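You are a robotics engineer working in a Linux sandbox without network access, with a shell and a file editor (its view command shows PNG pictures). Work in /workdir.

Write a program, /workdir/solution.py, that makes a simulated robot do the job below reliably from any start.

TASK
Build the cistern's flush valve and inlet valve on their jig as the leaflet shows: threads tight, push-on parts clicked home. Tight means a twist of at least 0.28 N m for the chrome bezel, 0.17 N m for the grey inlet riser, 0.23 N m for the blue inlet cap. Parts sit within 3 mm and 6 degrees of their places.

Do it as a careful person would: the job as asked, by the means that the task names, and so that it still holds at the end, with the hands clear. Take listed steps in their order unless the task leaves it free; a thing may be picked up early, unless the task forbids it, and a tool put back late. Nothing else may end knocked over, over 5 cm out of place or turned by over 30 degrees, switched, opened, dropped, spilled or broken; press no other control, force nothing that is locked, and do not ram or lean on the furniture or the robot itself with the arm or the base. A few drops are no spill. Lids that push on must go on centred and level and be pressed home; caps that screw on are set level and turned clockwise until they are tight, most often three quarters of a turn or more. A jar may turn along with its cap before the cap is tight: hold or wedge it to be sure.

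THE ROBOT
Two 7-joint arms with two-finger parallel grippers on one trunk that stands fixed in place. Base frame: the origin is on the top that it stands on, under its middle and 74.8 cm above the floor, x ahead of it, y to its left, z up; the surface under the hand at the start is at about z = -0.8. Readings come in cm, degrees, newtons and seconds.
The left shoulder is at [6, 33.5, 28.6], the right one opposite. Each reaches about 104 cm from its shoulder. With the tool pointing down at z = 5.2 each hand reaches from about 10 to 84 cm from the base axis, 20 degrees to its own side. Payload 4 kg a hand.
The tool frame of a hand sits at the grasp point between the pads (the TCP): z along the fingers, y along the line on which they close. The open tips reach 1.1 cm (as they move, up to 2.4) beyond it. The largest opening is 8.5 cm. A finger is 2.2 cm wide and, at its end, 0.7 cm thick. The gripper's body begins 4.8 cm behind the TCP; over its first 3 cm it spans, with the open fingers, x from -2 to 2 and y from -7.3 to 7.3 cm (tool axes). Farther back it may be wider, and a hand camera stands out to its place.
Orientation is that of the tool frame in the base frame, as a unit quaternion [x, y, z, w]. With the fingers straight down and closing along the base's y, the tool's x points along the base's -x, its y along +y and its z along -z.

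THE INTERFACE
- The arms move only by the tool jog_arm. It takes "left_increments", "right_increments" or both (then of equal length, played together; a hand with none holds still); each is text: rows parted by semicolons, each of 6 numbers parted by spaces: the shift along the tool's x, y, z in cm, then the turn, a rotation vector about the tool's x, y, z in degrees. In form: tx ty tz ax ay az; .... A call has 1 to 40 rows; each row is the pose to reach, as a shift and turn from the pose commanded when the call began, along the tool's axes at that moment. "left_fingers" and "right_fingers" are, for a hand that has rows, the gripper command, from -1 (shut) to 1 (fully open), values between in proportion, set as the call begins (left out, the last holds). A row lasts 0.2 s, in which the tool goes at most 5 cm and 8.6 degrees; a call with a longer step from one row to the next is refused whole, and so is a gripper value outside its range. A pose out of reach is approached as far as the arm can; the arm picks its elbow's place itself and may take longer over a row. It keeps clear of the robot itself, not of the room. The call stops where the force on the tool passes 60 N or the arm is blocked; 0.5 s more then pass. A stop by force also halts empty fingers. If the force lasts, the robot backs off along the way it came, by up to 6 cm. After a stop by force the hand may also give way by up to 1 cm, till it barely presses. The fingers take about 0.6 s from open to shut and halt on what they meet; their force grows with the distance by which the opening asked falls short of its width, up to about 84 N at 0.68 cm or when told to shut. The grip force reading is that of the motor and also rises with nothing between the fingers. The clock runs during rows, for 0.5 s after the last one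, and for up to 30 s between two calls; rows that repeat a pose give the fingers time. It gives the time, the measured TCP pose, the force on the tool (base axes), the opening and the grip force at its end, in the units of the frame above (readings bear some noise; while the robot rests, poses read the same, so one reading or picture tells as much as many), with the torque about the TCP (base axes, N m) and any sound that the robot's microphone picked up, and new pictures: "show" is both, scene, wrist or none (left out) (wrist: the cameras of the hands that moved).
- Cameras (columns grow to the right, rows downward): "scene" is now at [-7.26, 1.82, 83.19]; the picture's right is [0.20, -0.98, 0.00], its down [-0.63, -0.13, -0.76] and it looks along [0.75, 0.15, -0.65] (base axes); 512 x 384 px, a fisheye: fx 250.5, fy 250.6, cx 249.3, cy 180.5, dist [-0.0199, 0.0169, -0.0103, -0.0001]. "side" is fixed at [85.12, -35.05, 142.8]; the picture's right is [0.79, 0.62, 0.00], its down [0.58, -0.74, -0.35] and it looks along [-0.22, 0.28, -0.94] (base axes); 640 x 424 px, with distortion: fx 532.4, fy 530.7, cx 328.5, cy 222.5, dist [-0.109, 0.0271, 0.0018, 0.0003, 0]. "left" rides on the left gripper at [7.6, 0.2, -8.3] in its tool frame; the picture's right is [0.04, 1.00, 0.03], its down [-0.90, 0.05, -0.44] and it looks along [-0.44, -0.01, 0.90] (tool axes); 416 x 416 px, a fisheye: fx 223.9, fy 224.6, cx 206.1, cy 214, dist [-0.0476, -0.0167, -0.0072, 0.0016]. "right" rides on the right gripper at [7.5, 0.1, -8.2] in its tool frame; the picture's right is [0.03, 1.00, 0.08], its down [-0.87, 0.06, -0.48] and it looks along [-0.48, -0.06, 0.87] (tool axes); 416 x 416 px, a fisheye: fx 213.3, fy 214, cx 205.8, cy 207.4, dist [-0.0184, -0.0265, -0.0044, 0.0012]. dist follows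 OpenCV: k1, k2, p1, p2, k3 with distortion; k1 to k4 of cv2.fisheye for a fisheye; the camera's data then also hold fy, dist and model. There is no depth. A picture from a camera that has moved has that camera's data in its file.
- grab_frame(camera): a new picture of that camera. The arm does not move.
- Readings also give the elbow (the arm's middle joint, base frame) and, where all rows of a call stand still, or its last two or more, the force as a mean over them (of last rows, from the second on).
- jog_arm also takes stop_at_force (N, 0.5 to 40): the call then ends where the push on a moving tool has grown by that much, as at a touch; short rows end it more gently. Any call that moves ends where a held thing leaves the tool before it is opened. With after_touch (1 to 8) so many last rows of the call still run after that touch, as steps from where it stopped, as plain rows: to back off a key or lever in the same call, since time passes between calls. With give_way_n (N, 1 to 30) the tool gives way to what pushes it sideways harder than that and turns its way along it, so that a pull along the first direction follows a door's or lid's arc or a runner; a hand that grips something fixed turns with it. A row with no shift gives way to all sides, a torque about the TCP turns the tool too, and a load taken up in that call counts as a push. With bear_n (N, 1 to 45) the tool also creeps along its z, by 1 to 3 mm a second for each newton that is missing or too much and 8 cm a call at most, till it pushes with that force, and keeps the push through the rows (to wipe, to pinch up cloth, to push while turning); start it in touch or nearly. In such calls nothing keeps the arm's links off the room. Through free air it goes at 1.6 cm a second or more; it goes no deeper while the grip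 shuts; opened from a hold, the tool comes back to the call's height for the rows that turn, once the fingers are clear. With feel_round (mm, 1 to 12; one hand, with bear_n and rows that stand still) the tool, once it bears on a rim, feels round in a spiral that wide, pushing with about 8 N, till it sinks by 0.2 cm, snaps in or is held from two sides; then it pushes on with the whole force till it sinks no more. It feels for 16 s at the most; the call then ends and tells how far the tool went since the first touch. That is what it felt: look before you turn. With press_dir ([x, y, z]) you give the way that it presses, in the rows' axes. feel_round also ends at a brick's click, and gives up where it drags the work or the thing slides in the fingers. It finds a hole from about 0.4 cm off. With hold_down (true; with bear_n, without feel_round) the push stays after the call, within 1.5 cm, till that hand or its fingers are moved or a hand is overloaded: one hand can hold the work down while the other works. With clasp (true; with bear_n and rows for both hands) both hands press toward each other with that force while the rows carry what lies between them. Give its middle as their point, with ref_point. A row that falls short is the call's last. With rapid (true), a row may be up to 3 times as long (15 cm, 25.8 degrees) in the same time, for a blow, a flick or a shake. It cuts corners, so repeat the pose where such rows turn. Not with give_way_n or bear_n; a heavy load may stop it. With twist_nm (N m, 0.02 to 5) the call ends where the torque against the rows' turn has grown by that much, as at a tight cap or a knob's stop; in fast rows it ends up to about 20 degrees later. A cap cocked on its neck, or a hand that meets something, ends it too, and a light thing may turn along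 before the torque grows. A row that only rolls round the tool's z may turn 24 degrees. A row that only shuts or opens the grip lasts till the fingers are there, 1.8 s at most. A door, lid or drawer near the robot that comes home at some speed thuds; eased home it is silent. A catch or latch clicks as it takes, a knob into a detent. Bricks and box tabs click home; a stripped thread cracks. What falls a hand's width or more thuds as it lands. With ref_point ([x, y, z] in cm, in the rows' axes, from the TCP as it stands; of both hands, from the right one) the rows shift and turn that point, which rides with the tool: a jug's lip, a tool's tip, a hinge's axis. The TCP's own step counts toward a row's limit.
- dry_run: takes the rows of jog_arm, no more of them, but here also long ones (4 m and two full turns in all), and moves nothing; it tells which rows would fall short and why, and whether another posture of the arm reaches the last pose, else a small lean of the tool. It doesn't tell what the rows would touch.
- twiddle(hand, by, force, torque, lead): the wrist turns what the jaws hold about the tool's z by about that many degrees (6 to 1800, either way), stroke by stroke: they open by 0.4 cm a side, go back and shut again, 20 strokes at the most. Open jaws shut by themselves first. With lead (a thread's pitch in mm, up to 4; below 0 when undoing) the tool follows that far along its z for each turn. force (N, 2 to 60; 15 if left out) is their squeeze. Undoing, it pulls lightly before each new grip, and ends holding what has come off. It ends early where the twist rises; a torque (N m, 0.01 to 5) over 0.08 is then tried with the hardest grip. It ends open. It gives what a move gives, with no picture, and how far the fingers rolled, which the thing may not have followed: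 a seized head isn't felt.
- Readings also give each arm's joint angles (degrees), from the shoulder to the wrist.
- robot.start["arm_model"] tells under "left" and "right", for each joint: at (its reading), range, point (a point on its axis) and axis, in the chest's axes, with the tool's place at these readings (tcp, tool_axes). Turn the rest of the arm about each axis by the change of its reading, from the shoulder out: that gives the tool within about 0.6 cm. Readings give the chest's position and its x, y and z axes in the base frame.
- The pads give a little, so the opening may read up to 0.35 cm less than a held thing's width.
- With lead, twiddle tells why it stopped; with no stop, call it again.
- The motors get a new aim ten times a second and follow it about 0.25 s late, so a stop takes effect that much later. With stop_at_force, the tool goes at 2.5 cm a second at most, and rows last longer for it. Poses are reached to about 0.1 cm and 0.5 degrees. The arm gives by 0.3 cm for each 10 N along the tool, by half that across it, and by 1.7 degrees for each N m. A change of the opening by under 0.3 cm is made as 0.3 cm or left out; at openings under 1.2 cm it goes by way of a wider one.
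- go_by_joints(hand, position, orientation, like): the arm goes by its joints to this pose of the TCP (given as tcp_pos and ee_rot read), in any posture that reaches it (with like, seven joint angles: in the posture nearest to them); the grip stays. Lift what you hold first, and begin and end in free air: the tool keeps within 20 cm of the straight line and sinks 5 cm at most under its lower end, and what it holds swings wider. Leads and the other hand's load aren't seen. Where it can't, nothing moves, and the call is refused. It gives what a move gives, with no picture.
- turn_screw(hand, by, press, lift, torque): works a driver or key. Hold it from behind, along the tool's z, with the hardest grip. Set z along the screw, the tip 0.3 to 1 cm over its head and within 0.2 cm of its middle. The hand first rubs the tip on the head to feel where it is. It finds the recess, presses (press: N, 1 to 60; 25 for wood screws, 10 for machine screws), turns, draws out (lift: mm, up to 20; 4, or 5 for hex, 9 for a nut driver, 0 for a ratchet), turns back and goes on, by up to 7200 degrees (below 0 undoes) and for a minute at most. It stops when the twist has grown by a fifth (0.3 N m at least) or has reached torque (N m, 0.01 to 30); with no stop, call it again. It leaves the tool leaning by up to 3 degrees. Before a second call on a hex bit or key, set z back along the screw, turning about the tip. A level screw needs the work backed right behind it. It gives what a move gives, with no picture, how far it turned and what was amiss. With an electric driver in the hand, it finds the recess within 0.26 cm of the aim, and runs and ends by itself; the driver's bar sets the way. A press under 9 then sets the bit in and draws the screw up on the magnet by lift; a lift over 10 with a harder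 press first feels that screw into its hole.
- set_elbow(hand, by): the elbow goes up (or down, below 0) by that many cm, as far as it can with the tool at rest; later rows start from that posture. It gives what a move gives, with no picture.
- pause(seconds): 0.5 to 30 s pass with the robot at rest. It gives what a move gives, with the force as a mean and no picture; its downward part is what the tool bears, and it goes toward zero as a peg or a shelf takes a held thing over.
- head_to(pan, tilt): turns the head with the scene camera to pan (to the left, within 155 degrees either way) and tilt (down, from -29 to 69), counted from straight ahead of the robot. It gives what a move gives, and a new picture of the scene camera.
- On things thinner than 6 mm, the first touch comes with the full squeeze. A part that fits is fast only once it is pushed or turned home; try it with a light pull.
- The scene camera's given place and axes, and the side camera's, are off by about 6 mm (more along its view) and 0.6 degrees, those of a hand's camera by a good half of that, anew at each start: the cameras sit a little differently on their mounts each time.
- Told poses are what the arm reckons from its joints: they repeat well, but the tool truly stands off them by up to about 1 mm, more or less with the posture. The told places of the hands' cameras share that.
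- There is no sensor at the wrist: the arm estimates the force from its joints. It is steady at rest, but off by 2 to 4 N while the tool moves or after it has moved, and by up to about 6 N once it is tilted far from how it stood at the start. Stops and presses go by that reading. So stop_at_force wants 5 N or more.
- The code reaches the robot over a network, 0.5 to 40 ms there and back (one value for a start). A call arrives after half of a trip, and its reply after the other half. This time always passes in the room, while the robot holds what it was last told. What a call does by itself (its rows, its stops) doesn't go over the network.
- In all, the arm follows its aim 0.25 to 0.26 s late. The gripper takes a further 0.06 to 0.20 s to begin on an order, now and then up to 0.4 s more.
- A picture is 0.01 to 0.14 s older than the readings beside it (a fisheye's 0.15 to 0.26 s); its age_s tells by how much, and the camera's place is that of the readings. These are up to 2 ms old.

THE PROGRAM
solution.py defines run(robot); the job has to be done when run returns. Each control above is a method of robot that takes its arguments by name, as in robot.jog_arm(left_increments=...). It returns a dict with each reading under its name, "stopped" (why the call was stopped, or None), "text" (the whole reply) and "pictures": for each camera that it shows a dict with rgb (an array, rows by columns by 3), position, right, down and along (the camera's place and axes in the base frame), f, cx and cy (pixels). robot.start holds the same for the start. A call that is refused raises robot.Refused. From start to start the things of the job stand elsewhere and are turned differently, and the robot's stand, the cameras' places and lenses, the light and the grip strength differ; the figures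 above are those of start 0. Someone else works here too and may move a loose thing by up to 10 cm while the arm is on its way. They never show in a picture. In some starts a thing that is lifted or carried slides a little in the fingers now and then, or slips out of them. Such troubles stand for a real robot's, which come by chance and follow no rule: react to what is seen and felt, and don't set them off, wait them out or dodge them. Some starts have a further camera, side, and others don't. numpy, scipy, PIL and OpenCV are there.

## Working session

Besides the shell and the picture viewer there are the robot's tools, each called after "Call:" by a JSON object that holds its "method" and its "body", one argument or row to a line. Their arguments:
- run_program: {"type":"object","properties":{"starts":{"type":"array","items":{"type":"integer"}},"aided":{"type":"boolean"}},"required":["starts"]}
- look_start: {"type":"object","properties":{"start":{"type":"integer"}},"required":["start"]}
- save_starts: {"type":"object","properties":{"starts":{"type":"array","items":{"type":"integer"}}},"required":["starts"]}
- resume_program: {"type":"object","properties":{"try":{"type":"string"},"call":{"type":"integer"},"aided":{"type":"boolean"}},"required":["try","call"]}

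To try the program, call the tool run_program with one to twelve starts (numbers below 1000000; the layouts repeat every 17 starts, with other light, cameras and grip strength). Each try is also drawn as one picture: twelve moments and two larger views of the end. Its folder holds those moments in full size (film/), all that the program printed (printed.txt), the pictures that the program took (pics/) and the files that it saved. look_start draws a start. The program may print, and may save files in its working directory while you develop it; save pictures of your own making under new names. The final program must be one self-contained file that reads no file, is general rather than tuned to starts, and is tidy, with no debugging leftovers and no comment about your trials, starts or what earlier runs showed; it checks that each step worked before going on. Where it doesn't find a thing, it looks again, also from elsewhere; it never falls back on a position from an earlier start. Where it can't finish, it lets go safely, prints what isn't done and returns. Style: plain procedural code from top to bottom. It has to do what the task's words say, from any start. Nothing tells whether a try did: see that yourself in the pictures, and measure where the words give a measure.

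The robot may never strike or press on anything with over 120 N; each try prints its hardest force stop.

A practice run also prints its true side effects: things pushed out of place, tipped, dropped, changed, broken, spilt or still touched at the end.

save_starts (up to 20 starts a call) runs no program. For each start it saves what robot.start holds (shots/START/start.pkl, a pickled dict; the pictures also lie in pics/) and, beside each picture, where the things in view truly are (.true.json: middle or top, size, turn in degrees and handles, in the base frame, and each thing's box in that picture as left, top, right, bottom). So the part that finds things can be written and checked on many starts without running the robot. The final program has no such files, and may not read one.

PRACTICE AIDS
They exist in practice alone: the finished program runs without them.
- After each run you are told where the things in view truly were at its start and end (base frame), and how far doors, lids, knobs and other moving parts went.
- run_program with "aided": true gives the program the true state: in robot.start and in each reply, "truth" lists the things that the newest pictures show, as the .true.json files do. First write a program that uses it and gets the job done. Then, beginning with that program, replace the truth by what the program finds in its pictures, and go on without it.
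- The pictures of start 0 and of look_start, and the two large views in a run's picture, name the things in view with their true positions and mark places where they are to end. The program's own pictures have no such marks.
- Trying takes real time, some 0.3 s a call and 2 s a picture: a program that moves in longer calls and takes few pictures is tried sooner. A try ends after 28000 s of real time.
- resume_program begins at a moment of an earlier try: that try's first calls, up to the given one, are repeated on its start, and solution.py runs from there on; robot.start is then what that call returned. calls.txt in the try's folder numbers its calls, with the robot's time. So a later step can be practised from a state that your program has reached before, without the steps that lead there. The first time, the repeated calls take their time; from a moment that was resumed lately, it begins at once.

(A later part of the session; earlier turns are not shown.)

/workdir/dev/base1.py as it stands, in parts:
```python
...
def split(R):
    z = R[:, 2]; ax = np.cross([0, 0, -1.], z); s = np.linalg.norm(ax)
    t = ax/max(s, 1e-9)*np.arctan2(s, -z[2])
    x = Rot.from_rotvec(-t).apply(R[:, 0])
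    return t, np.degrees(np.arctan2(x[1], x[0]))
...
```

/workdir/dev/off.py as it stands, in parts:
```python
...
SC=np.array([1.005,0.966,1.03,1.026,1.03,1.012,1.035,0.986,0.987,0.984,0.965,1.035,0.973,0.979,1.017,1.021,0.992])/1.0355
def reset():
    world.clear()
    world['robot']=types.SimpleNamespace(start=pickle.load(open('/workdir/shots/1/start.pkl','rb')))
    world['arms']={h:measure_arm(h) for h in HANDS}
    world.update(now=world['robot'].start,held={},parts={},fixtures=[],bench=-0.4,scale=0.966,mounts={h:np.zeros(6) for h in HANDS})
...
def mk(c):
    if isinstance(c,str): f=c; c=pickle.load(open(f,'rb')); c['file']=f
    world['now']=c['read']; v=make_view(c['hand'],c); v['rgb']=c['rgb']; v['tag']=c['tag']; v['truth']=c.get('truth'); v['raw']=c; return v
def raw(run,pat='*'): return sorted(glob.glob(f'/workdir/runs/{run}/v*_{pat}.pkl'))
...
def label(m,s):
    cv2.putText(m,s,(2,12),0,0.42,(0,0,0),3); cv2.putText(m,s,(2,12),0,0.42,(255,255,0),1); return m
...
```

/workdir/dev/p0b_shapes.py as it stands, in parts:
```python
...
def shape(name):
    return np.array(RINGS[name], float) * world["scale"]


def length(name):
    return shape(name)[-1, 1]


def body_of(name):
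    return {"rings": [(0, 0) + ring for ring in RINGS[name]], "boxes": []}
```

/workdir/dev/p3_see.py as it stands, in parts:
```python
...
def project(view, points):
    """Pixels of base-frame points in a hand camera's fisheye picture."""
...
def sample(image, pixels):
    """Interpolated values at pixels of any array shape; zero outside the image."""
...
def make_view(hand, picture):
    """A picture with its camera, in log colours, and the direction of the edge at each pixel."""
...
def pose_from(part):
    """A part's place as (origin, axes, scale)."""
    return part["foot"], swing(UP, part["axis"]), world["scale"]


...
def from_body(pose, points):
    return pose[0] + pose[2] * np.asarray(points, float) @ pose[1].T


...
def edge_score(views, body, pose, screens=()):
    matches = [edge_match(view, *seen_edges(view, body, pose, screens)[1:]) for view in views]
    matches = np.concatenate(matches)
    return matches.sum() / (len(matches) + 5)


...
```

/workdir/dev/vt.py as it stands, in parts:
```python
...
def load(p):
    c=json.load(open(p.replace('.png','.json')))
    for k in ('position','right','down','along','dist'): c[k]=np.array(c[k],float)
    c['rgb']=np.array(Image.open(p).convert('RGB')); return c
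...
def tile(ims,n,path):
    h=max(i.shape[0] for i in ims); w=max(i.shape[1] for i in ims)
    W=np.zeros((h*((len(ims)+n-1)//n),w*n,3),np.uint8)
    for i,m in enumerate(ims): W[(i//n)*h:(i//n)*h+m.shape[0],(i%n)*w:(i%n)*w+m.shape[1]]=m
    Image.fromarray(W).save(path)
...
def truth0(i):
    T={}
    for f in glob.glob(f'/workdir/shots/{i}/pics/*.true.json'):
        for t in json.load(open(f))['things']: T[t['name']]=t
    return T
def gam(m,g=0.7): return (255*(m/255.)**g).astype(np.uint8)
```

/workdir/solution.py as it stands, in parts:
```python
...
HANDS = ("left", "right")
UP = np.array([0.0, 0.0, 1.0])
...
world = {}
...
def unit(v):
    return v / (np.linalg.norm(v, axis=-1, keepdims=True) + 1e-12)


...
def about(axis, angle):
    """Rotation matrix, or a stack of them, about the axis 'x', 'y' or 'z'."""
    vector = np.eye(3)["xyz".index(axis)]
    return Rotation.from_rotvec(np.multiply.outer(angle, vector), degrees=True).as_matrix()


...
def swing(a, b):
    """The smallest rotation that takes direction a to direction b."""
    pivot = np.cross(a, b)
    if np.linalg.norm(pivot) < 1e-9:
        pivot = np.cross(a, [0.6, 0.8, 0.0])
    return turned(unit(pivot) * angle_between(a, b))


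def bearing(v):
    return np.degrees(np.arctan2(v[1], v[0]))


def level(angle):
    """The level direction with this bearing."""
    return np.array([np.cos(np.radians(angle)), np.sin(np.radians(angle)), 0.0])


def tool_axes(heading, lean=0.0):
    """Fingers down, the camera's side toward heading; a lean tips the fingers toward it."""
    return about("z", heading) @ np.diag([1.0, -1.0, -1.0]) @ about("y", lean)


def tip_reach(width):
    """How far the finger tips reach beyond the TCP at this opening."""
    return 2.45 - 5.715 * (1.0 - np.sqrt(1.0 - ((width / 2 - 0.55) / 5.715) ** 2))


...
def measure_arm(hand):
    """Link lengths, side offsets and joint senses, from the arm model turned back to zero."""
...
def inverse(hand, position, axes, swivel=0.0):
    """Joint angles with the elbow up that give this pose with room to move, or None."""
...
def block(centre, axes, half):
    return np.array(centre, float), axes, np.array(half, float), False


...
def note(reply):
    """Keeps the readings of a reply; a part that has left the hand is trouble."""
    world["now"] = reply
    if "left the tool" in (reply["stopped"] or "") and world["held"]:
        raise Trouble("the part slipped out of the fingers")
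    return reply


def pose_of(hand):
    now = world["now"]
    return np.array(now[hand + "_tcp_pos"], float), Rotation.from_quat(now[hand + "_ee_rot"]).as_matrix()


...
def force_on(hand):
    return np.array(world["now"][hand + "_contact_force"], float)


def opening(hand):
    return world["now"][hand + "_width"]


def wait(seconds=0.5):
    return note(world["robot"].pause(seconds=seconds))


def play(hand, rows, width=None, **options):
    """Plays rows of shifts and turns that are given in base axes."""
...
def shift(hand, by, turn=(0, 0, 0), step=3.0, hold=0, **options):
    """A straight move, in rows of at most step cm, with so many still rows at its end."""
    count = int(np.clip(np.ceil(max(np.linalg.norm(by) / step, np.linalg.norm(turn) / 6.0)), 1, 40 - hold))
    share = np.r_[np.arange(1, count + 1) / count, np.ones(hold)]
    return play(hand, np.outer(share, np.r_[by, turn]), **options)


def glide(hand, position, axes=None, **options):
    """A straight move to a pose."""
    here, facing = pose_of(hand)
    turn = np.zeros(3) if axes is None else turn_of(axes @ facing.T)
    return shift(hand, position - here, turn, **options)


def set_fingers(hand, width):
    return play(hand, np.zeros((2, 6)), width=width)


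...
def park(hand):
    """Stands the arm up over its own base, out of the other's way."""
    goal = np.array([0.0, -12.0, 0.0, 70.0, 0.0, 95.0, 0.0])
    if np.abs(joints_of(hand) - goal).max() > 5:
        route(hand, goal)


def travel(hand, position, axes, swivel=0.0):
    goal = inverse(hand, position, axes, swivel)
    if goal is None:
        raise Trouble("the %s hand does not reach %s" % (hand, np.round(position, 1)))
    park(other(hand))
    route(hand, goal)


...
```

```bash
cd /workdir && cat > dev/dbg.py <<'E'
import pickle
N=[0]
def snap(h, tag=''):
    wait()
    r = world['robot'].grab_frame(camera=h)
    c = dict(r['pictures'][h]); c['hand'] = h; c['tag'] = tag; c['truth'] = r.get('truth')
    c['read'] = {k: v for k, v in world['now'].items() if k not in ('pictures', 'text', 'truth')}
    pickle.dump(c, open('v%03d_%s.pkl' % (N[0], tag), 'wb')); N[0] += 1
    v=make_view(h,c); v['truth']={t['name']:t for t in (c['truth'] or [])}
    return v
FULL={'gasket':'black base gasket','seat':'grey valve seat','seal':'red flush seal','tube':'white overflow tube','float':'blue float','tower':'white valve tower','bezel':'chrome bezel','ring':'teal ring button','button':'green centre button','riser':'grey inlet riser','cup':'black float cup','filter':'yellow inlet filter','diaphragm':'orange diaphragm','cap':'blue inlet cap'}
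np.set_printoptions(precision=2,suppress=True,linewidth=170)
E
cat > dev/e5.py <<'E'
XY={'gasket':(38.3,-13.7),'seal':(16.2,26.5),'tube':(21.9,10.9),'float':(30.4,25.8),'button':(43.8,1.0),'cup':(17.2,-6.6),'filter':(26.2,-32.0),'diaphragm':(25.0,-20.6),'seat':(45.3,28.1),'bezel':(45.4,39.2),'ring':(32.1,-22.1),'riser':(42.4,-27.4),'cap':(13.8,-18.6)}
# boss, foot height at home, grip radius, tip height, squeeze, hand, pick heading
STEP={'gasket':(0,3.33,2.87,0.15,0.2,'right',-135),'seat':(0,1.03,2.9,3.05,1,'left',0),'seal':(0,4.83,1.97,0.25,0.25,'left',0),'tube':(0,3.93,0.95,8.2,1,'left',-60),'float':(0,5.83,2.1,2.2,1,'left',-30),
 'tower':(0,4.83,2.9,7.8,1,'left',-30),'bezel':(0,15.43,2.7,0.8,1,'left',0),'ring':(0,17.03,2.25,0.7,1,'right',60),'button':(0,14.53,1.0,4.1,1,'left',170),
 'riser':(1,2.13,1.0,11.0,1,'right',100),'cup':(1,8.23,2.6,2.0,1,'right',0),'filter':(1,13.53,1.0,1.85,1,'right',0),'diaphragm':(1,16.23,1.0,0.15,0.3,'right',40),'cap':(1,14.33,1.7,1.3,1,'right',20)}
def say(h,tag,r=None):
    r=r or world['now']; p,R=pose_of(h); L=world['held'].get(h)
    s=''
    if L: s='foot %s'%np.round((p+R@L['foot']-world['goal']),2)
    extra={k:v for k,v in r.items() if not any(w in k for w in ('left','right','chest','head','pictures','text','truth','clock','taken')) and v}
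    print('  %-10s t%.0f'%(tag,r['clock']),s,'z %.2f'%p[2],'F',force_on(h),'T',r[h+'_ft_torque'],'w',opening(h),r[h+'_gripper_force'],extra)
def tr(v,name):
    t=v['truth'].get(FULL[name])
    if t: print('   truth',name,t['centre'],t.get('tilt'),t.get('yaw'),t.get('foot_top_z',t.get('top_z')),'goal',world['goal'])
def pick(h,name,R,tipz,rad,sq):
    s=world['scale']; w=2*rad*s; body=body_of(name)
    def at():
        P=world['parts'][name]
        return P['foot']+P['axis']*(tipz*s+1.0)+R[:,2]*(1.0-tip_reach(w))
    back=unit(UP-R[:,2]) 
    travel(h,at()+back*7,R); glide(h,at()+back*5,R,width=min(w+2,8.5))
    v=snap(h,name+'_above'); P=world['parts'][name]
    lying=P['axis'][2]<0.5
    po=fit([v],body,pose_from(P),[.3,.3,.02,0,0,3*lying,0]); print(name,'seen',po[0]-P['foot']); P['foot']=po[0]; P['axis']=po[1][:,2]
    glide(h,at()+back*3,R); glide(h,at(),R,step=1.5); wait(); glide(h,at(),R)
    set_fingers(h,w-sq); wait(); p,Q=pose_of(h)
    world['held'][h]={'name':name,'foot':(P['foot']-p)@Q,'axis':P['axis']@Q}; del world['parts'][name]
    say(h,'grip'); shift(h,UP*5,step=2)
    v=snap(h,name+'_held'); p,Q=pose_of(h); L=world['held'][h]
    po=fit([v],body,pose_from({'foot':p+Q@L['foot'],'axis':Q@L['axis']}),[.1,.1,.05,.5,1,0,0],frame=Q,pivot=p+Q[:,2]*1.5)
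    print('   in hand',L['foot'],L['axis']*57,'->',(po[0]-p)@Q,po[1][:,2]@Q*57)
    L['foot']=(po[0]-p)@Q; L['axis']=po[1][:,2]@Q
def carry(h,foot,R):
    L=world['held'][h]; R=swing(R@L['axis'],UP)@R
    return foot-R@L['foot'],R
def run(robot):
    s=0.933; b=-0.82
    world.update(robot=robot, now=robot.start, held={}, bench=b, scale=s, mounts={'right':np.array([0.07,-0.45,-0.11,-0.04,0.,0.3]),'left':np.array([0.09,-0.13,-0.12,-0.13,0.18,-0.38])})
    world['arms']={h:measure_arm(h) for h in HANDS}
    world['parts']={k:{'foot':np.r_[v,b+1.9*(k=='riser')],'axis':UP} for k,v in XY.items()}
    jig=(np.array([30.53,-5.9,b]),about('z',-86.7),s)
    world['fixtures']=[block([60,-12.4,13],about('y',-54),[17,22,0.5]),block(jig[0],jig[1],[8.5,4.6,3.3])]
    for h in HANDS:
        p,R=pose_of(h); glide(h,np.r_[p[:2],40])
    for h in HANDS: park(h)
    top=[b+3.77*s,b+3.33*s]
    for name,(boss,home,rad,tipz,sq,h,head) in STEP.items():
        world['goal']=goal=from_body(jig,[(FLUSH_X,INLET_X)[boss],0,home]); w=2*rad*s
        if name=='tower':
            c=np.array([28.5,41.2,b+2.9*s]); travel(h,c+UP*12,tool_axes(0)); v=snap(h,'tower_find')
            opts=[{'foot':c-level(a)*5.8*s,'axis':level(a)} for a in (-47,43,133,223)]
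            sc=[edge_score([v],body_of(name),pose_from(o)) for o in opts]; print(sc)
            world['parts'][name]=P=opts[int(np.argmax(sc))]
            print('axis',P['axis'])
            done=False
            for hd,ln in ((bearing(-P['axis']),45),(bearing(-P['axis']),30),(bearing(P['axis']),-25)):
                R=tool_axes(hd,ln)
                if inverse(h,c+UP*8,R) is not None and inverse(h,c,R) is not None: break
            print('tower grasp',hd,ln)
            pick(h,name,R,7.0,rad,1)
            spot=np.array([38,12,b]); R=tool_axes(140,ln-90) if ln>0 else tool_axes(-30,90+ln)
            travel(h,*carry(h,spot+UP*3,R)); say(h,'down',glide(h,*carry(h,spot-0.2*UP,R),stop_at_force=6))
            world['held'].clear(); set_fingers(h,8.5); shift(h,-R[:,2]*7); world['parts'][name]={'foot':spot,'axis':UP}
        pick(h,name,tool_axes(head),tipz,rad,sq)
        R=tool_axes(-86.7 if h=='left' or boss else 93.3)
        if boss: R=tool_axes(-60)
        if name=='riser': shift(h,UP*3)
        over=np.r_[goal[:2],top[boss]+1.5]
        travel(h,*carry(h,over+UP*2,R)); glide(h,*carry(h,over,R)); v=snap(h,name+'_over'); tr(v,name); glide(h,*carry(h,over-UP,R)); say(h,'over')
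        say(h,'touch',glide(h,*carry(h,goal-0.3*UP,R),stop_at_force=6)); say(h,'rest',wait())
        v=snap(h,name+'_touch'); tr(v,name)
        try:
            if name in('bezel','riser','cap'):
                say(h,'bear8',play(h,np.zeros((8,6)),bear_n=8)); say(h,'rest',wait())
                world['held'].clear()
                for k in range(2):
                    r=note(robot.twiddle(hand=h,by=720,force=20,torque={'bezel':.32,'riser':.2,'cap':.27}[name],lead=3)); say(h,'twiddle'); print(r['text'][:500])
                    v=snap(h,name+'_tw'); tr(v,name)
            else:
                for f in (10,20,32,45):
                    say(h,'bear%d'%f,play(h,np.zeros((6,6)),bear_n=f))
                    if name in ('float','cup','gasket','seal','diaphragm'): break
                v=snap(h,name+'_pressed'); tr(v,name)
        except Trouble as e: print('TROUBLE',e); say(h,'x')
        world['held'].clear(); say(h,'open',set_fingers(h,min(w+1.5,8.5)))
        top[boss]=max(top[boss],goal[2]+length(name))
        glide(h,np.r_[goal[:2],top[boss]+4]); v=snap(h,name+'_done'); tr(v,name)
        if name in ('gasket','seal','diaphragm'):
            pw={'gasket':4.2,'seal':2.0,'diaphragm':0.0}[name]*s
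            set_fingers(h,pw); wait(); zt=goal[2]+length(name)+tip_reach(pw); print('   press z',zt)
            say(h,'touch',glide(h,np.r_[goal[:2],zt-0.3],stop_at_force=6))
            for f in (10,20,32,45): say(h,'bear%d'%f,play(h,np.zeros((6,6)),bear_n=f))
            glide(h,np.r_[goal[:2],top[boss]+4]); set_fingers(h,7); v=snap(h,name+'_done2'); tr(v,name)
        world['parts'][name]={'foot':goal,'axis':UP}
        shift(h,UP*3)
E
cat dev/p[0-9]*.py dev/dbg.py dev/e5.py > solution.py; python3 -c "import ast;ast.parse(open('/workdir/solution.py').read())"; ls dev/p[0-9]*.py
```

```text
dev/p0_head.py
dev/p0b_shapes.py
dev/p1_arm.py
dev/p2_motion.py
dev/p3_see.py
```

Call:
{"method": "run_program", "body": {
  "starts": [1],
  "aided": true
}}

```text
start 1: the program crashed; ended at 20 s after 5 calls; force stops 0; side effects: none; picture: runs/008_start1/film.png
truly, at the start (base frame, cm): black base gasket middle [38.3, -13.7, -0.4]; red flush seal middle [16.2, 26.5, -0.4]; white overflow tube middle [21.9, 10.9, 4.1], turned -35.0 degrees; blue float middle [30.4, 25.8, 0.9], turned -93.0 degrees; green centre button middle [43.8, 1.0, 1.5], turned 151.0 degrees; black float cup middle [17.2, -6.6, 1.1], turned 90.0 degrees; yellow inlet filter middle [26.2, -32.0, 0.7], turned 76.0 degrees; orange diaphragm middle [25.0, -20.6, -0.4], turned 47.0 degrees; grey valve seat middle [45.3, 28.1, 1.3], turned -49.0 degrees; white valve tower middle [28.5, 41.2, 1.9], turned -47.0 degrees; chrome bezel middle [45.4, 39.2, 0.2], turned 86.0 degrees; teal ring button middle [32.1, -22.1, -0.1], turned 90.0 degrees; grey inlet riser middle [42.4, -27.4, 7.2], turned -86.0 degrees; blue inlet cap middle [13.8, -18.6, 0.7], turned 144.0 degrees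; leaflet middle [60.0, -12.4, 12.9], turned -90.0 degrees
truly, at the end (base frame, cm): black base gasket middle [38.3, -13.7, -0.4]; red flush seal middle [16.2, 26.5, -0.4]; white overflow tube middle [21.9, 10.9, 4.1], turned -35.0 degrees; blue float middle [30.4, 25.8, 0.9], turned -93.0 degrees; green centre button middle [43.8, 1.0, 1.5], turned 151.0 degrees; black float cup middle [17.2, -6.6, 1.1], turned 90.0 degrees; yellow inlet filter middle [26.2, -32.0, 0.7], turned 76.0 degrees; orange diaphragm middle [25.0, -20.6, -0.4], turned 47.0 degrees; grey valve seat middle [45.3, 28.1, 1.3], turned -49.0 degrees; white valve tower middle [28.5, 41.2, 1.9], turned -47.0 degrees; chrome bezel middle [45.4, 39.2, 0.2], turned 86.0 degrees; teal ring button middle [32.1, -22.1, -0.1], turned 90.0 degrees; grey inlet riser middle [42.4, -27.4, 7.2], turned -86.0 degrees; blue inlet cap middle [13.8, -18.6, 0.7], turned 144.0 degrees
Traceback (most recent call last):
  File "solution.py", line 724, in run
    pick(h,name,tool_axes(head),tipz,rad,sq)
    ~~~~^^^^^^^^^^^^^^^^^^^^^^^^^^^^^^^^^^^^
  File "solution.py", line 681, in pick
    travel(h,at()+back*7,R); glide(h,at()+back*5,R,width=min(w+2,8.5))
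    ~~~~~~^^^^^^^^^^^^^^^^^
  File "solution.py", line 410, in travel
    raise Trouble("the %s hand does not reach %s" % (hand, np.round(position, 1)))
<run_path>.Trouble: the right hand does not reach [ 38.3 -13.7   8.4]
```

```bash
cd /workdir && sed -i "s/'right',-135/'right',45/; s/'left',170/'left',-170/" dev/e5.py && cat dev/p[0-9]*.py dev/dbg.py dev/e5.py > solution.py; python3 - <<'E'
exec(open('/workdir/dev/off.py').read())
print(world['arms']['left'])
E
```

```text
{'shoulder': array([ 6.  , 33.01, 28.55]), 'upper': array([ 0.  ,  1.17, 42.08]), 'fore': array([ 0.  , -1.28, 31.43]), 'hand': np.float64(30.949995313159505), 'sense': array([-1.,  1.,  1.,  1.,  1.,  1.,  1.]), 'tool': array([[-1.,  0., -0.],
       [-0., -1.,  0.],
       [-0.,  0.,  1.]]), 'range': array([[-175.,  175.],
       [-126.,  126.],
       [-175.,  175.],
       [   2.,  145.],
       [-175.,  175.],
       [-117.,  117.],
       [-175.,  175.]])}
```

Call:
{"method": "run_program", "body": {
  "starts": [1],
  "aided": true
}}

```text
start 1: the program crashed; ended at 106 s after 85 calls; force stops 0; side effects: none; picture: runs/009_start1/film.png
truly, at the start (base frame, cm): black base gasket middle [38.3, -13.7, -0.4]; red flush seal middle [16.2, 26.5, -0.4]; white overflow tube middle [21.9, 10.9, 4.1], turned -35.0 degrees; blue float middle [30.4, 25.8, 0.9], turned -93.0 degrees; green centre button middle [43.8, 1.0, 1.5], turned 151.0 degrees; black float cup middle [17.2, -6.6, 1.1], turned 90.0 degrees; yellow inlet filter middle [26.2, -32.0, 0.7], turned 76.0 degrees; orange diaphragm middle [25.0, -20.6, -0.4], turned 47.0 degrees; grey valve seat middle [45.3, 28.1, 1.3], turned -49.0 degrees; white valve tower middle [28.5, 41.2, 1.9], turned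 -47.0 degrees; chrome bezel middle [45.4, 39.2, 0.2], turned 86.0 degrees; teal ring button middle [32.1, -22.1, -0.1], turned 90.0 degrees; grey inlet riser middle [42.4, -27.4, 7.2], turned -86.0 degrees; blue inlet cap middle [13.8, -18.6, 0.7], turned 144.0 degrees; leaflet middle [60.0, -12.4, 12.9], turned -90.0 degrees
truly, at the end (base frame, cm): black base gasket middle [38.3, -13.6, -0.4]; red flush seal middle [16.2, 26.5, -0.4]; white overflow tube middle [21.9, 10.9, 4.1], turned -35.0 degrees; blue float middle [30.4, 25.8, 0.9], turned -93.0 degrees; green centre button middle [43.8, 1.0, 1.5], turned 151.0 degrees; black float cup middle [17.2, -6.6, 1.1], turned 90.0 degrees; yellow inlet filter middle [26.2, -32.0, 0.7], turned 76.0 degrees; orange diaphragm middle [25.0, -20.6, -0.4], turned 47.0 degrees; grey valve seat middle [30.3, -1.7, 2.6], turned -135.0 degrees; white valve tower middle [28.5, 41.2, 1.9], turned -47.0 degrees; chrome bezel middle [45.4, 39.2, 0.2], turned 86.0 degrees; teal ring button middle [32.1, -22.1, -0.1], turned 90.0 degrees; grey inlet riser middle [42.4, -27.4, 7.2], turned -86.0 degrees; blue inlet cap middle [13.8, -18.6, 0.7], turned 144.0 degrees; leaflet middle [60.0, -12.4, 12.9], turned -90.0 degrees
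    t59  z 4.63 F [-6.9 -4.7 29.8] T [-0.2, -0.84, -0.04] w 3.99 16.8 {}
  bear45     t60  z 4.63 F [-8.1 -8.9 44.2] T [-0.31, -0.67, -0.01] w 3.99 17.2 {}
   truth gasket [38.3, -13.6, -0.4] None None -0.1 goal [30.29 -1.71  2.29]
seat seen [ 0.02 -0.04 -0.  ]
  grip       t82 foot [15.04 29.77 -0.96] z 4.09 F [-1.1 -0.8  4.1] T [-0.1, -0.17, -0.04] w 5.31 56.2 {}
   in hand [ 0.01 -0.1   4.91] [ -0.11   0.34 -57.  ] -> [-0.08 -0.01  4.97] [  0.24   0.31 -57.  ]
   truth seat [30.4, -1.7, 6.6] 1 -136.0 [4.5, 8.7] goal [30.29 -1.71  0.14]
  over       t89 foot [-0.01  0.01  3.29] z 8.40 F [-0.4 -0.5  3.1] T [0.08, 0.06, 0.15] w 5.31 56.0 {}
  touch      t91 foot [-0.01  0.12  0.21] z 5.32 F [-1.3  2.   1. ] T [-0.09, -0.11, 0.11] w 5.31 55.4 {'stopped': "stopped in row 2 (left hand): the force on the tool changed by as much as was asked; the commanded pose now lies on the row's line, as far along as the tool got", 'heard': 'snap'}
  rest       t92 foot [-0.02  0.13  0.21] z 5.32 F [-1.7  2.8  0.8] T [-0.06, -0.09, 0.08] w 5.31 55.6 {}
   truth seat [30.3, -1.7, 2.5] 0 -135.0 [0.4, 4.5] goal [30.29 -1.71  0.14]
  bear10     t95 foot [-0.02  0.13  0.21] z 5.32 F [-1.6  5.7  9.7] T [0.0, 0.01, 0.06] w 5.31 56.0 {}
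  bear20     t96 foot [-0.02  0.13  0.21] z 5.32 F [-3.4  8.1 20.6] T [0.1, 0.03, 0.06] w 5.31 55.9 {}
  bear32     t98 foot [-0.02  0.12  0.2 ] z 5.31 F [-4.9 10.7 31.6] T [0.14, 0.1, 0.01] w 5.31 55.6 {}
  bear45     t100 foot [ 0.01 -0.18 -0.67] z 4.45 F [-7.  10.2 43.3] T [0.16, 0.0, -0.42] w 5.28 52.4 {}
   truth seat [30.3, -1.7, 2.5] 0 -135.0 [0.4, 4.5] goal [30.29 -1.71  0.14]
  open       t103  z 4.56 F [0.2 1.  1.8] T [-0.13, 0.15, -0.03] w 6.93 0.1 {'heard': 'pop'}
   truth seat [30.3, -1.7, 2.6] 0 -135.0 [0.6, 4.7] goal [30.29 -1.71  0.14]
Traceback (most recent call last):
  File "solution.py", line 724, in run
    pick(h,name,tool_axes(head),tipz,rad,sq)
    ~~~~^^^^^^^^^^^^^^^^^^^^^^^^^^^^^^^^^^^^
  File "solution.py", line 681, in pick
    travel(h,at()+back*7,R); glide(h,at()+back*5,R,width=min(w+2,8.5))
    ~~~~~~^^^^^^^^^^^^^^^^^
  File "solution.py", line 410, in travel
    raise Trouble("the %s hand does not reach %s" % (hand, np.round(position, 1)))
<run_path>.Trouble: the left hand does not reach [16.2 26.5  8.7]
```

```bash
cd /workdir && head -24 runs/009_start1/printed.txt | cut -c1-220; cat > /tmp/a.py <<'E'
exec(open('/workdir/dev/off.py').read())
import sys
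F=raw(sys.argv[1],sys.argv[2])
ims=[]
for f in F:
    c=pickle.load(open(f,'rb')); ims.append(label(cv2.resize(gam(c['rgb'][110:330,100:320]),(330,330),interpolation=cv2.INTER_CUBIC).copy(),c['tag']))
tile(ims,int(sys.argv[3]) if len(sys.argv)>3 else 5,'/tmp/t.png')
E
cp /tmp/a.py dev/show.py; python3 dev/show.py 009_start1 '*' 4
```

```text
gasket seen [ 0.03 -0.05  0.01]
  grip       t32 foot [  8.04 -12.04  -3.1 ] z 1.95 F [-7.8  2.8 14.7] T [0.5, 0.24, 0.14] w 5.25 6.1 {}
   in hand [-0.04  0.44  2.75] [  0.03  -0.97 -56.99] -> [-0.03  0.43  2.75] [  0.01  -0.97 -56.99]
   truth gasket [38.3, -13.6, -0.4] None None -0.1 goal [30.29 -1.71  2.29]
  over       t40 foot [ 0.03 -0.02  0.87] z 5.92 F [ 0.   0.2 -1.1] T [0.07, -0.08, 0.13] w 5.12 0.0 {}
  touch      t42 foot [-0.05  0.09 -0.29] z 4.76 F [-1.1 -0.9  0.2] T [0.25, -0.25, 0.18] w 5.12 0.0 {}
  rest       t42 foot [-0.05  0.09 -0.27] z 4.78 F [-1.  -0.9  0.2] T [0.24, -0.24, 0.18] w 5.12 0.2 {}
   truth gasket [38.3, -13.6, -0.4] None None -0.1 goal [30.29 -1.71  2.29]
  bear10     t45 foot [ 0.25  0.13 -0.66] z 4.38 F [-0.8 -1.9 10.1] T [0.1, -0.79, 0.11] w 5.21 2.8 {}
   truth gasket [38.3, -13.6, -0.4] None None -0.1 goal [30.29 -1.71  2.29]
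  open       t48  z 4.44 F [-1.7 -0.9 -0.1] T [0.3, -0.27, 0.11] w 6.93 0.0 {}
   truth gasket [38.3, -13.6, -0.4] None None -0.1 goal [30.29 -1.71  2.29]
   press z 5.213500495611614
  touch      t54  z 4.92 F [-1.3 -0.4 -0.1] T [0.02, -0.23, 0.09] w 3.93 0.0 {}
  bear10     t55  z 4.66 F [-2.8 -1.4 10.2] T [0.12, -0.43, 0.01] w 3.99 3.8 {}
  bear20     t57  z 4.63 F [-5.1 -2.6 18.8] T [-0.1, -0.82, 0.02] w 3.99 16.5 {}
  bear32     t59  z 4.63 F [-6.9 -4.7 29.8] T [-0.2, -0.84, -0.04] w 3.99 16.8 {}
  bear45     t60  z 4.63 F [-8.1 -8.9 44.2] T [-0.31, -0.67, -0.01] w 3.99 17.2 {}
   truth gasket [38.3, -13.6, -0.4] None None -0.1 goal [30.29 -1.71  2.29]
seat seen [ 0.02 -0.04 -0.  ]
  grip       t82 foot [15.04 29.77 -0.96] z 4.09 F [-1.1 -0.8  4.1] T [-0.1, -0.17, -0.04] w 5.31 56.2 {}
   in hand [ 0.01 -0.1   4.91] [ -0.11   0.34 -57.  ] -> [-0.08 -0.01  4.97] [  0.24   0.31 -57.  ]
   truth seat [30.4, -1.7, 6.6] 1 -136.0 [4.5, 8.7] goal [30.29 -1.71  0.14]
  over       t89 foot [-0.01  0.01  3.29] z 8.40 F [-0.4 -0.5  3.1] T [0.08, 0.06, 0.15] w 5.31 56.0 {}
```

View /tmp/t.png

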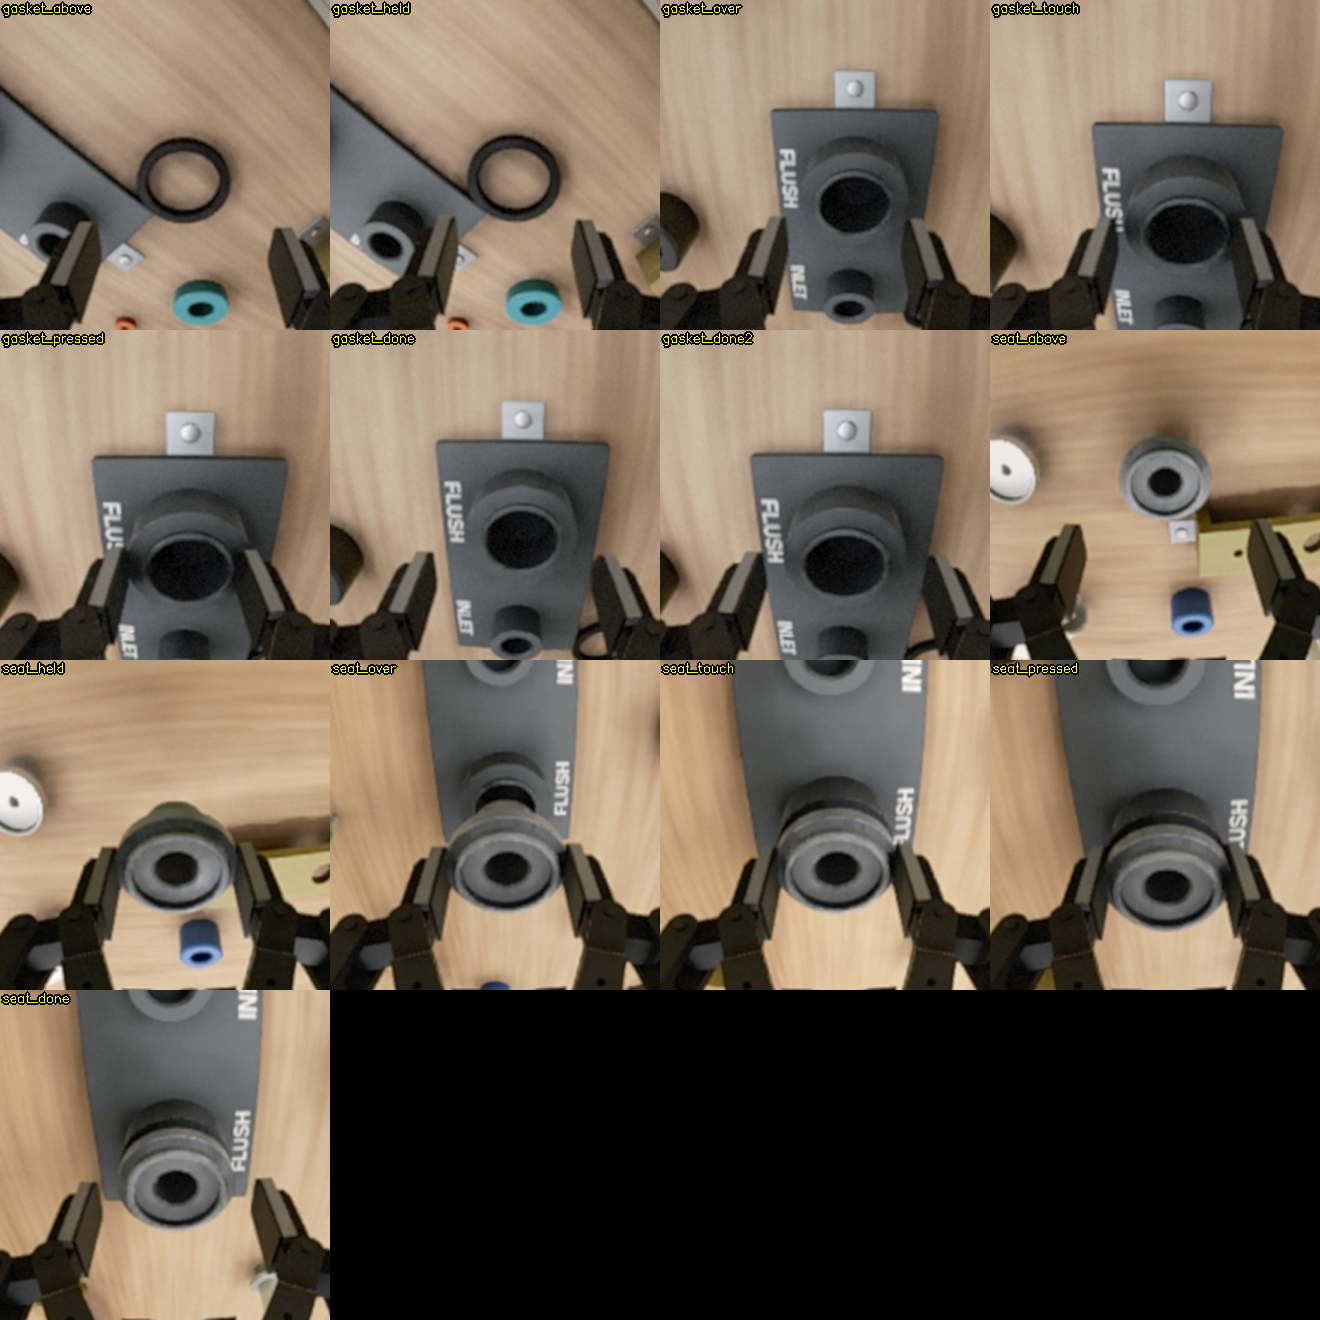

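```bash
cd /workdir && cat > /tmp/a.py <<'E'
exec(open('/workdir/dev/off.py').read())
ims=[]
for d in sorted(glob.glob('/workdir/runs/00[67]_start*')):
    i=int(d.split('start')[1]); L=truth0(i)['leaflet']
    c=np.array(L['centre']); w,dp,h=L['size']; ex=level(L['yaw']); ey=level(L['yaw']+90)
    up=unit(ey*(dp-0.5)+UP*h); n=np.cross(ex,up)
    best=None
    for f in raw(os.path.basename(d),'survey'):
        v=mk(f); G=c+np.linspace(-.5,.5,9)[:,None,None]*w*ex+np.linspace(-.5,.35,9)[None,:,None]*np.hypot(dp,h)*up
        fr=(sample(v['free'],project(v,G))>0.9).mean(); D=v['eye']-c; q=fr**4*(D@n)/np.linalg.norm(D)**3
        if best is None or q>best[0]: best=(q,v)
    v=best[1]; H=np.hypot(dp,h)
    U,W=np.meshgrid(np.linspace(-.52,.52,400),np.linspace(.52,-.52,310))
    ims.append(label(gam(cv2.remap(v['rgb'],project(v,c+U[...,None]*w*ex+W[...,None]*H*up).astype(np.float32),None,cv2.INTER_CUBIC)).copy(),str(i)))
    print(i,L['size'],round(np.degrees(np.arctan2(h,dp)),1),round(w/H,3))
tile(ims[:12],4,'/tmp/t.png')
E
python3 /tmp/a.py
```

```text
0 [41.9, 19.2, 26.5] 54.1 1.28
10 [43.8, 20.1, 27.7] 54.0 1.28
11 [39.3, 18.0, 24.8] 54.0 1.282
12 [41.2, 18.9, 26.0] 54.0 1.282
13 [42.4, 19.4, 26.8] 54.1 1.282
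15 [39.9, 18.3, 25.2] 54.0 1.281
16 [39.6, 18.1, 25.0] 54.1 1.283
17 [41.9, 19.2, 26.5] 54.1 1.28
2 [42.1, 19.3, 26.6] 54.0 1.281
3 [39.5, 18.1, 25.0] 54.1 1.28
4 [41.0, 18.8, 25.9] 54.0 1.281
6 [40.7, 18.7, 25.7] 54.0 1.281
9 [40.2, 18.5, 25.4] 53.9 1.279
```

View /tmp/t.png

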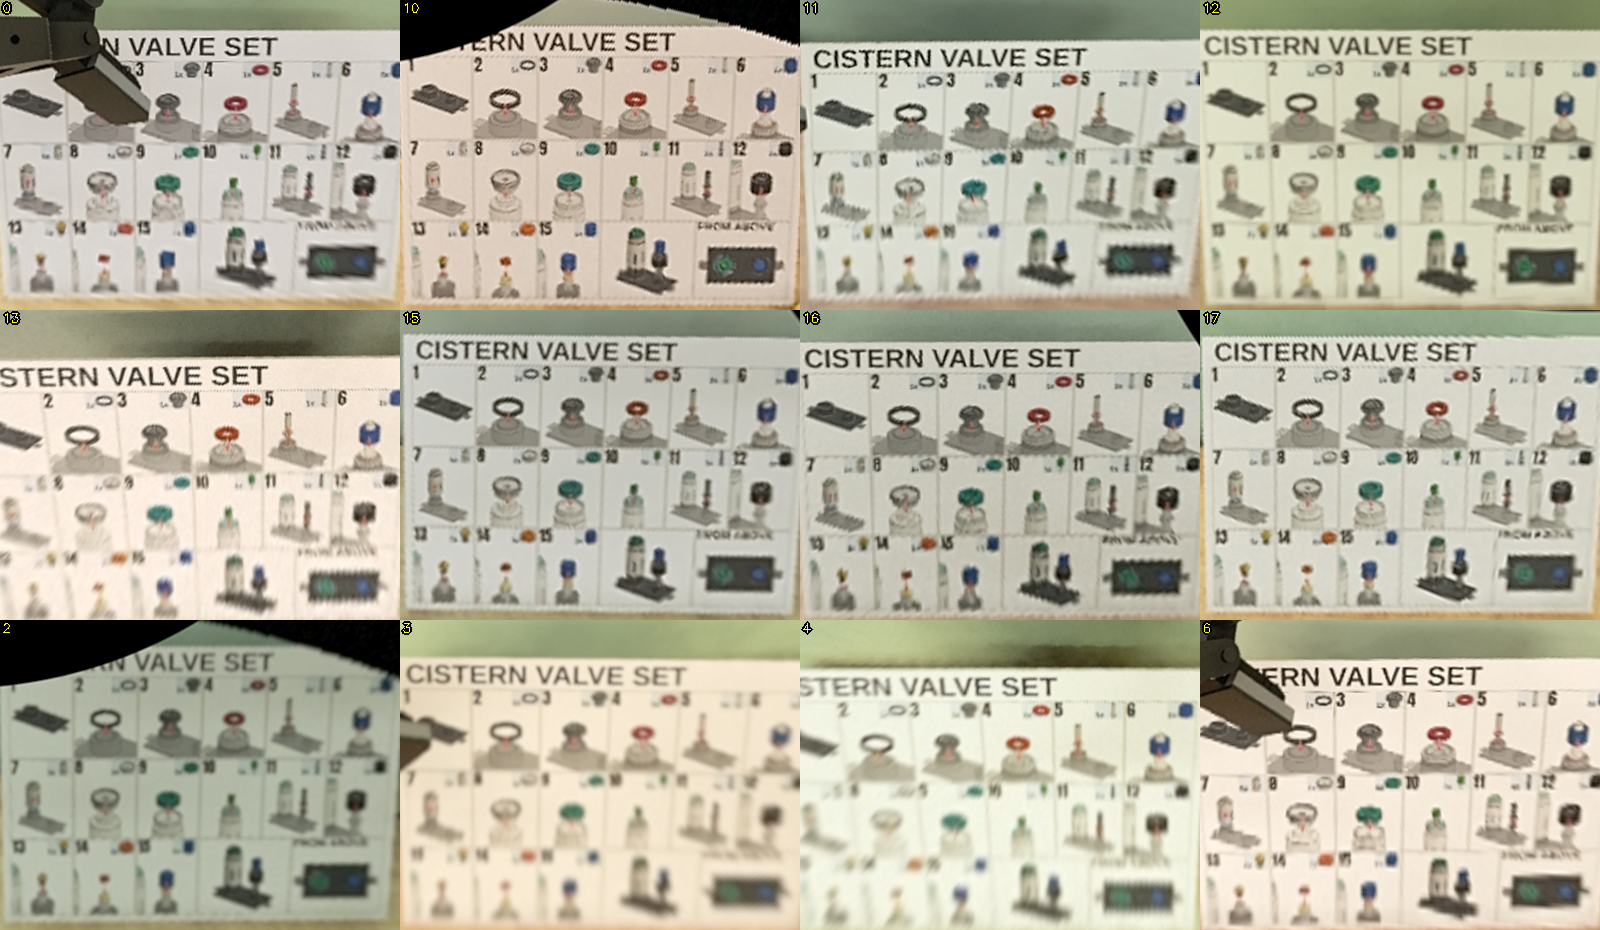

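```bash
cd /workdir && cat >> dev/off.py <<'E'
SURV={int(d.split('start')[1]):os.path.basename(d) for d in glob.glob('/workdir/runs/00[67]_start*')}
SURV=dict(sorted(SURV.items()))
def true_part(t,name):
    L=length(name); c=np.array(t['centre']); tilt=t.get('tilt',0) or 0
    ax=UP if tilt<5 else (-UP if tilt>170 else level(t['yaw']+90)*np.sin(np.radians(tilt))+UP*np.cos(np.radians(tilt)))
    return {'foot':c-ax*L/2,'axis':ax}
E
cat > /tmp/a.py <<'E'
exec(open('/workdir/dev/off.py').read())
cal=pickle.load(open('/workdir/dev/cal007.pkl','rb')); print(list(cal.items())[:1])
rows=[];S={}
for i,d in SURV.items():
    reset(); world['scale']=SC[i%17]; T=truth0(i)
    V=[mk(f) for f in raw(d,'survey')]
    for v in V:
        for t in v['truth']: T[t['name']]=t
    row=[]
    for name in RINGS:
        P=true_part(T[FULL[name]],name); c=P['foot']+P['axis']*length(name)/2
        U=[v for v in V if sample(v['free'],project(v,c[None]))[0]>.9]; U.sort(key=lambda v:np.linalg.norm(v['eye']-c))
        v=U[0]; uv=project(v,c); half=max(length(name)/2,shape(name)[:,3].max())*1.5*220/np.linalg.norm(v['eye']-c); k=50/half
        row.append(cv2.warpAffine(v['rgb'],np.array([[k,0,50-k*uv[0]],[0,k,50-k*uv[1]]]),(100,100),flags=cv2.INTER_CUBIC))
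    rows+=row
tile(rows,14,'/tmp/t.png')
E
python3 /tmp/a.py
```

```text
[('007_start2/', {'left': array([-0.07,  0.45, -0.29, -0.15,  0.27,  0.03, -0.57]), 'right': array([-0.26,  0.32, -0.14, -0.08,  0.4 ,  0.24, -0.79])})]
```

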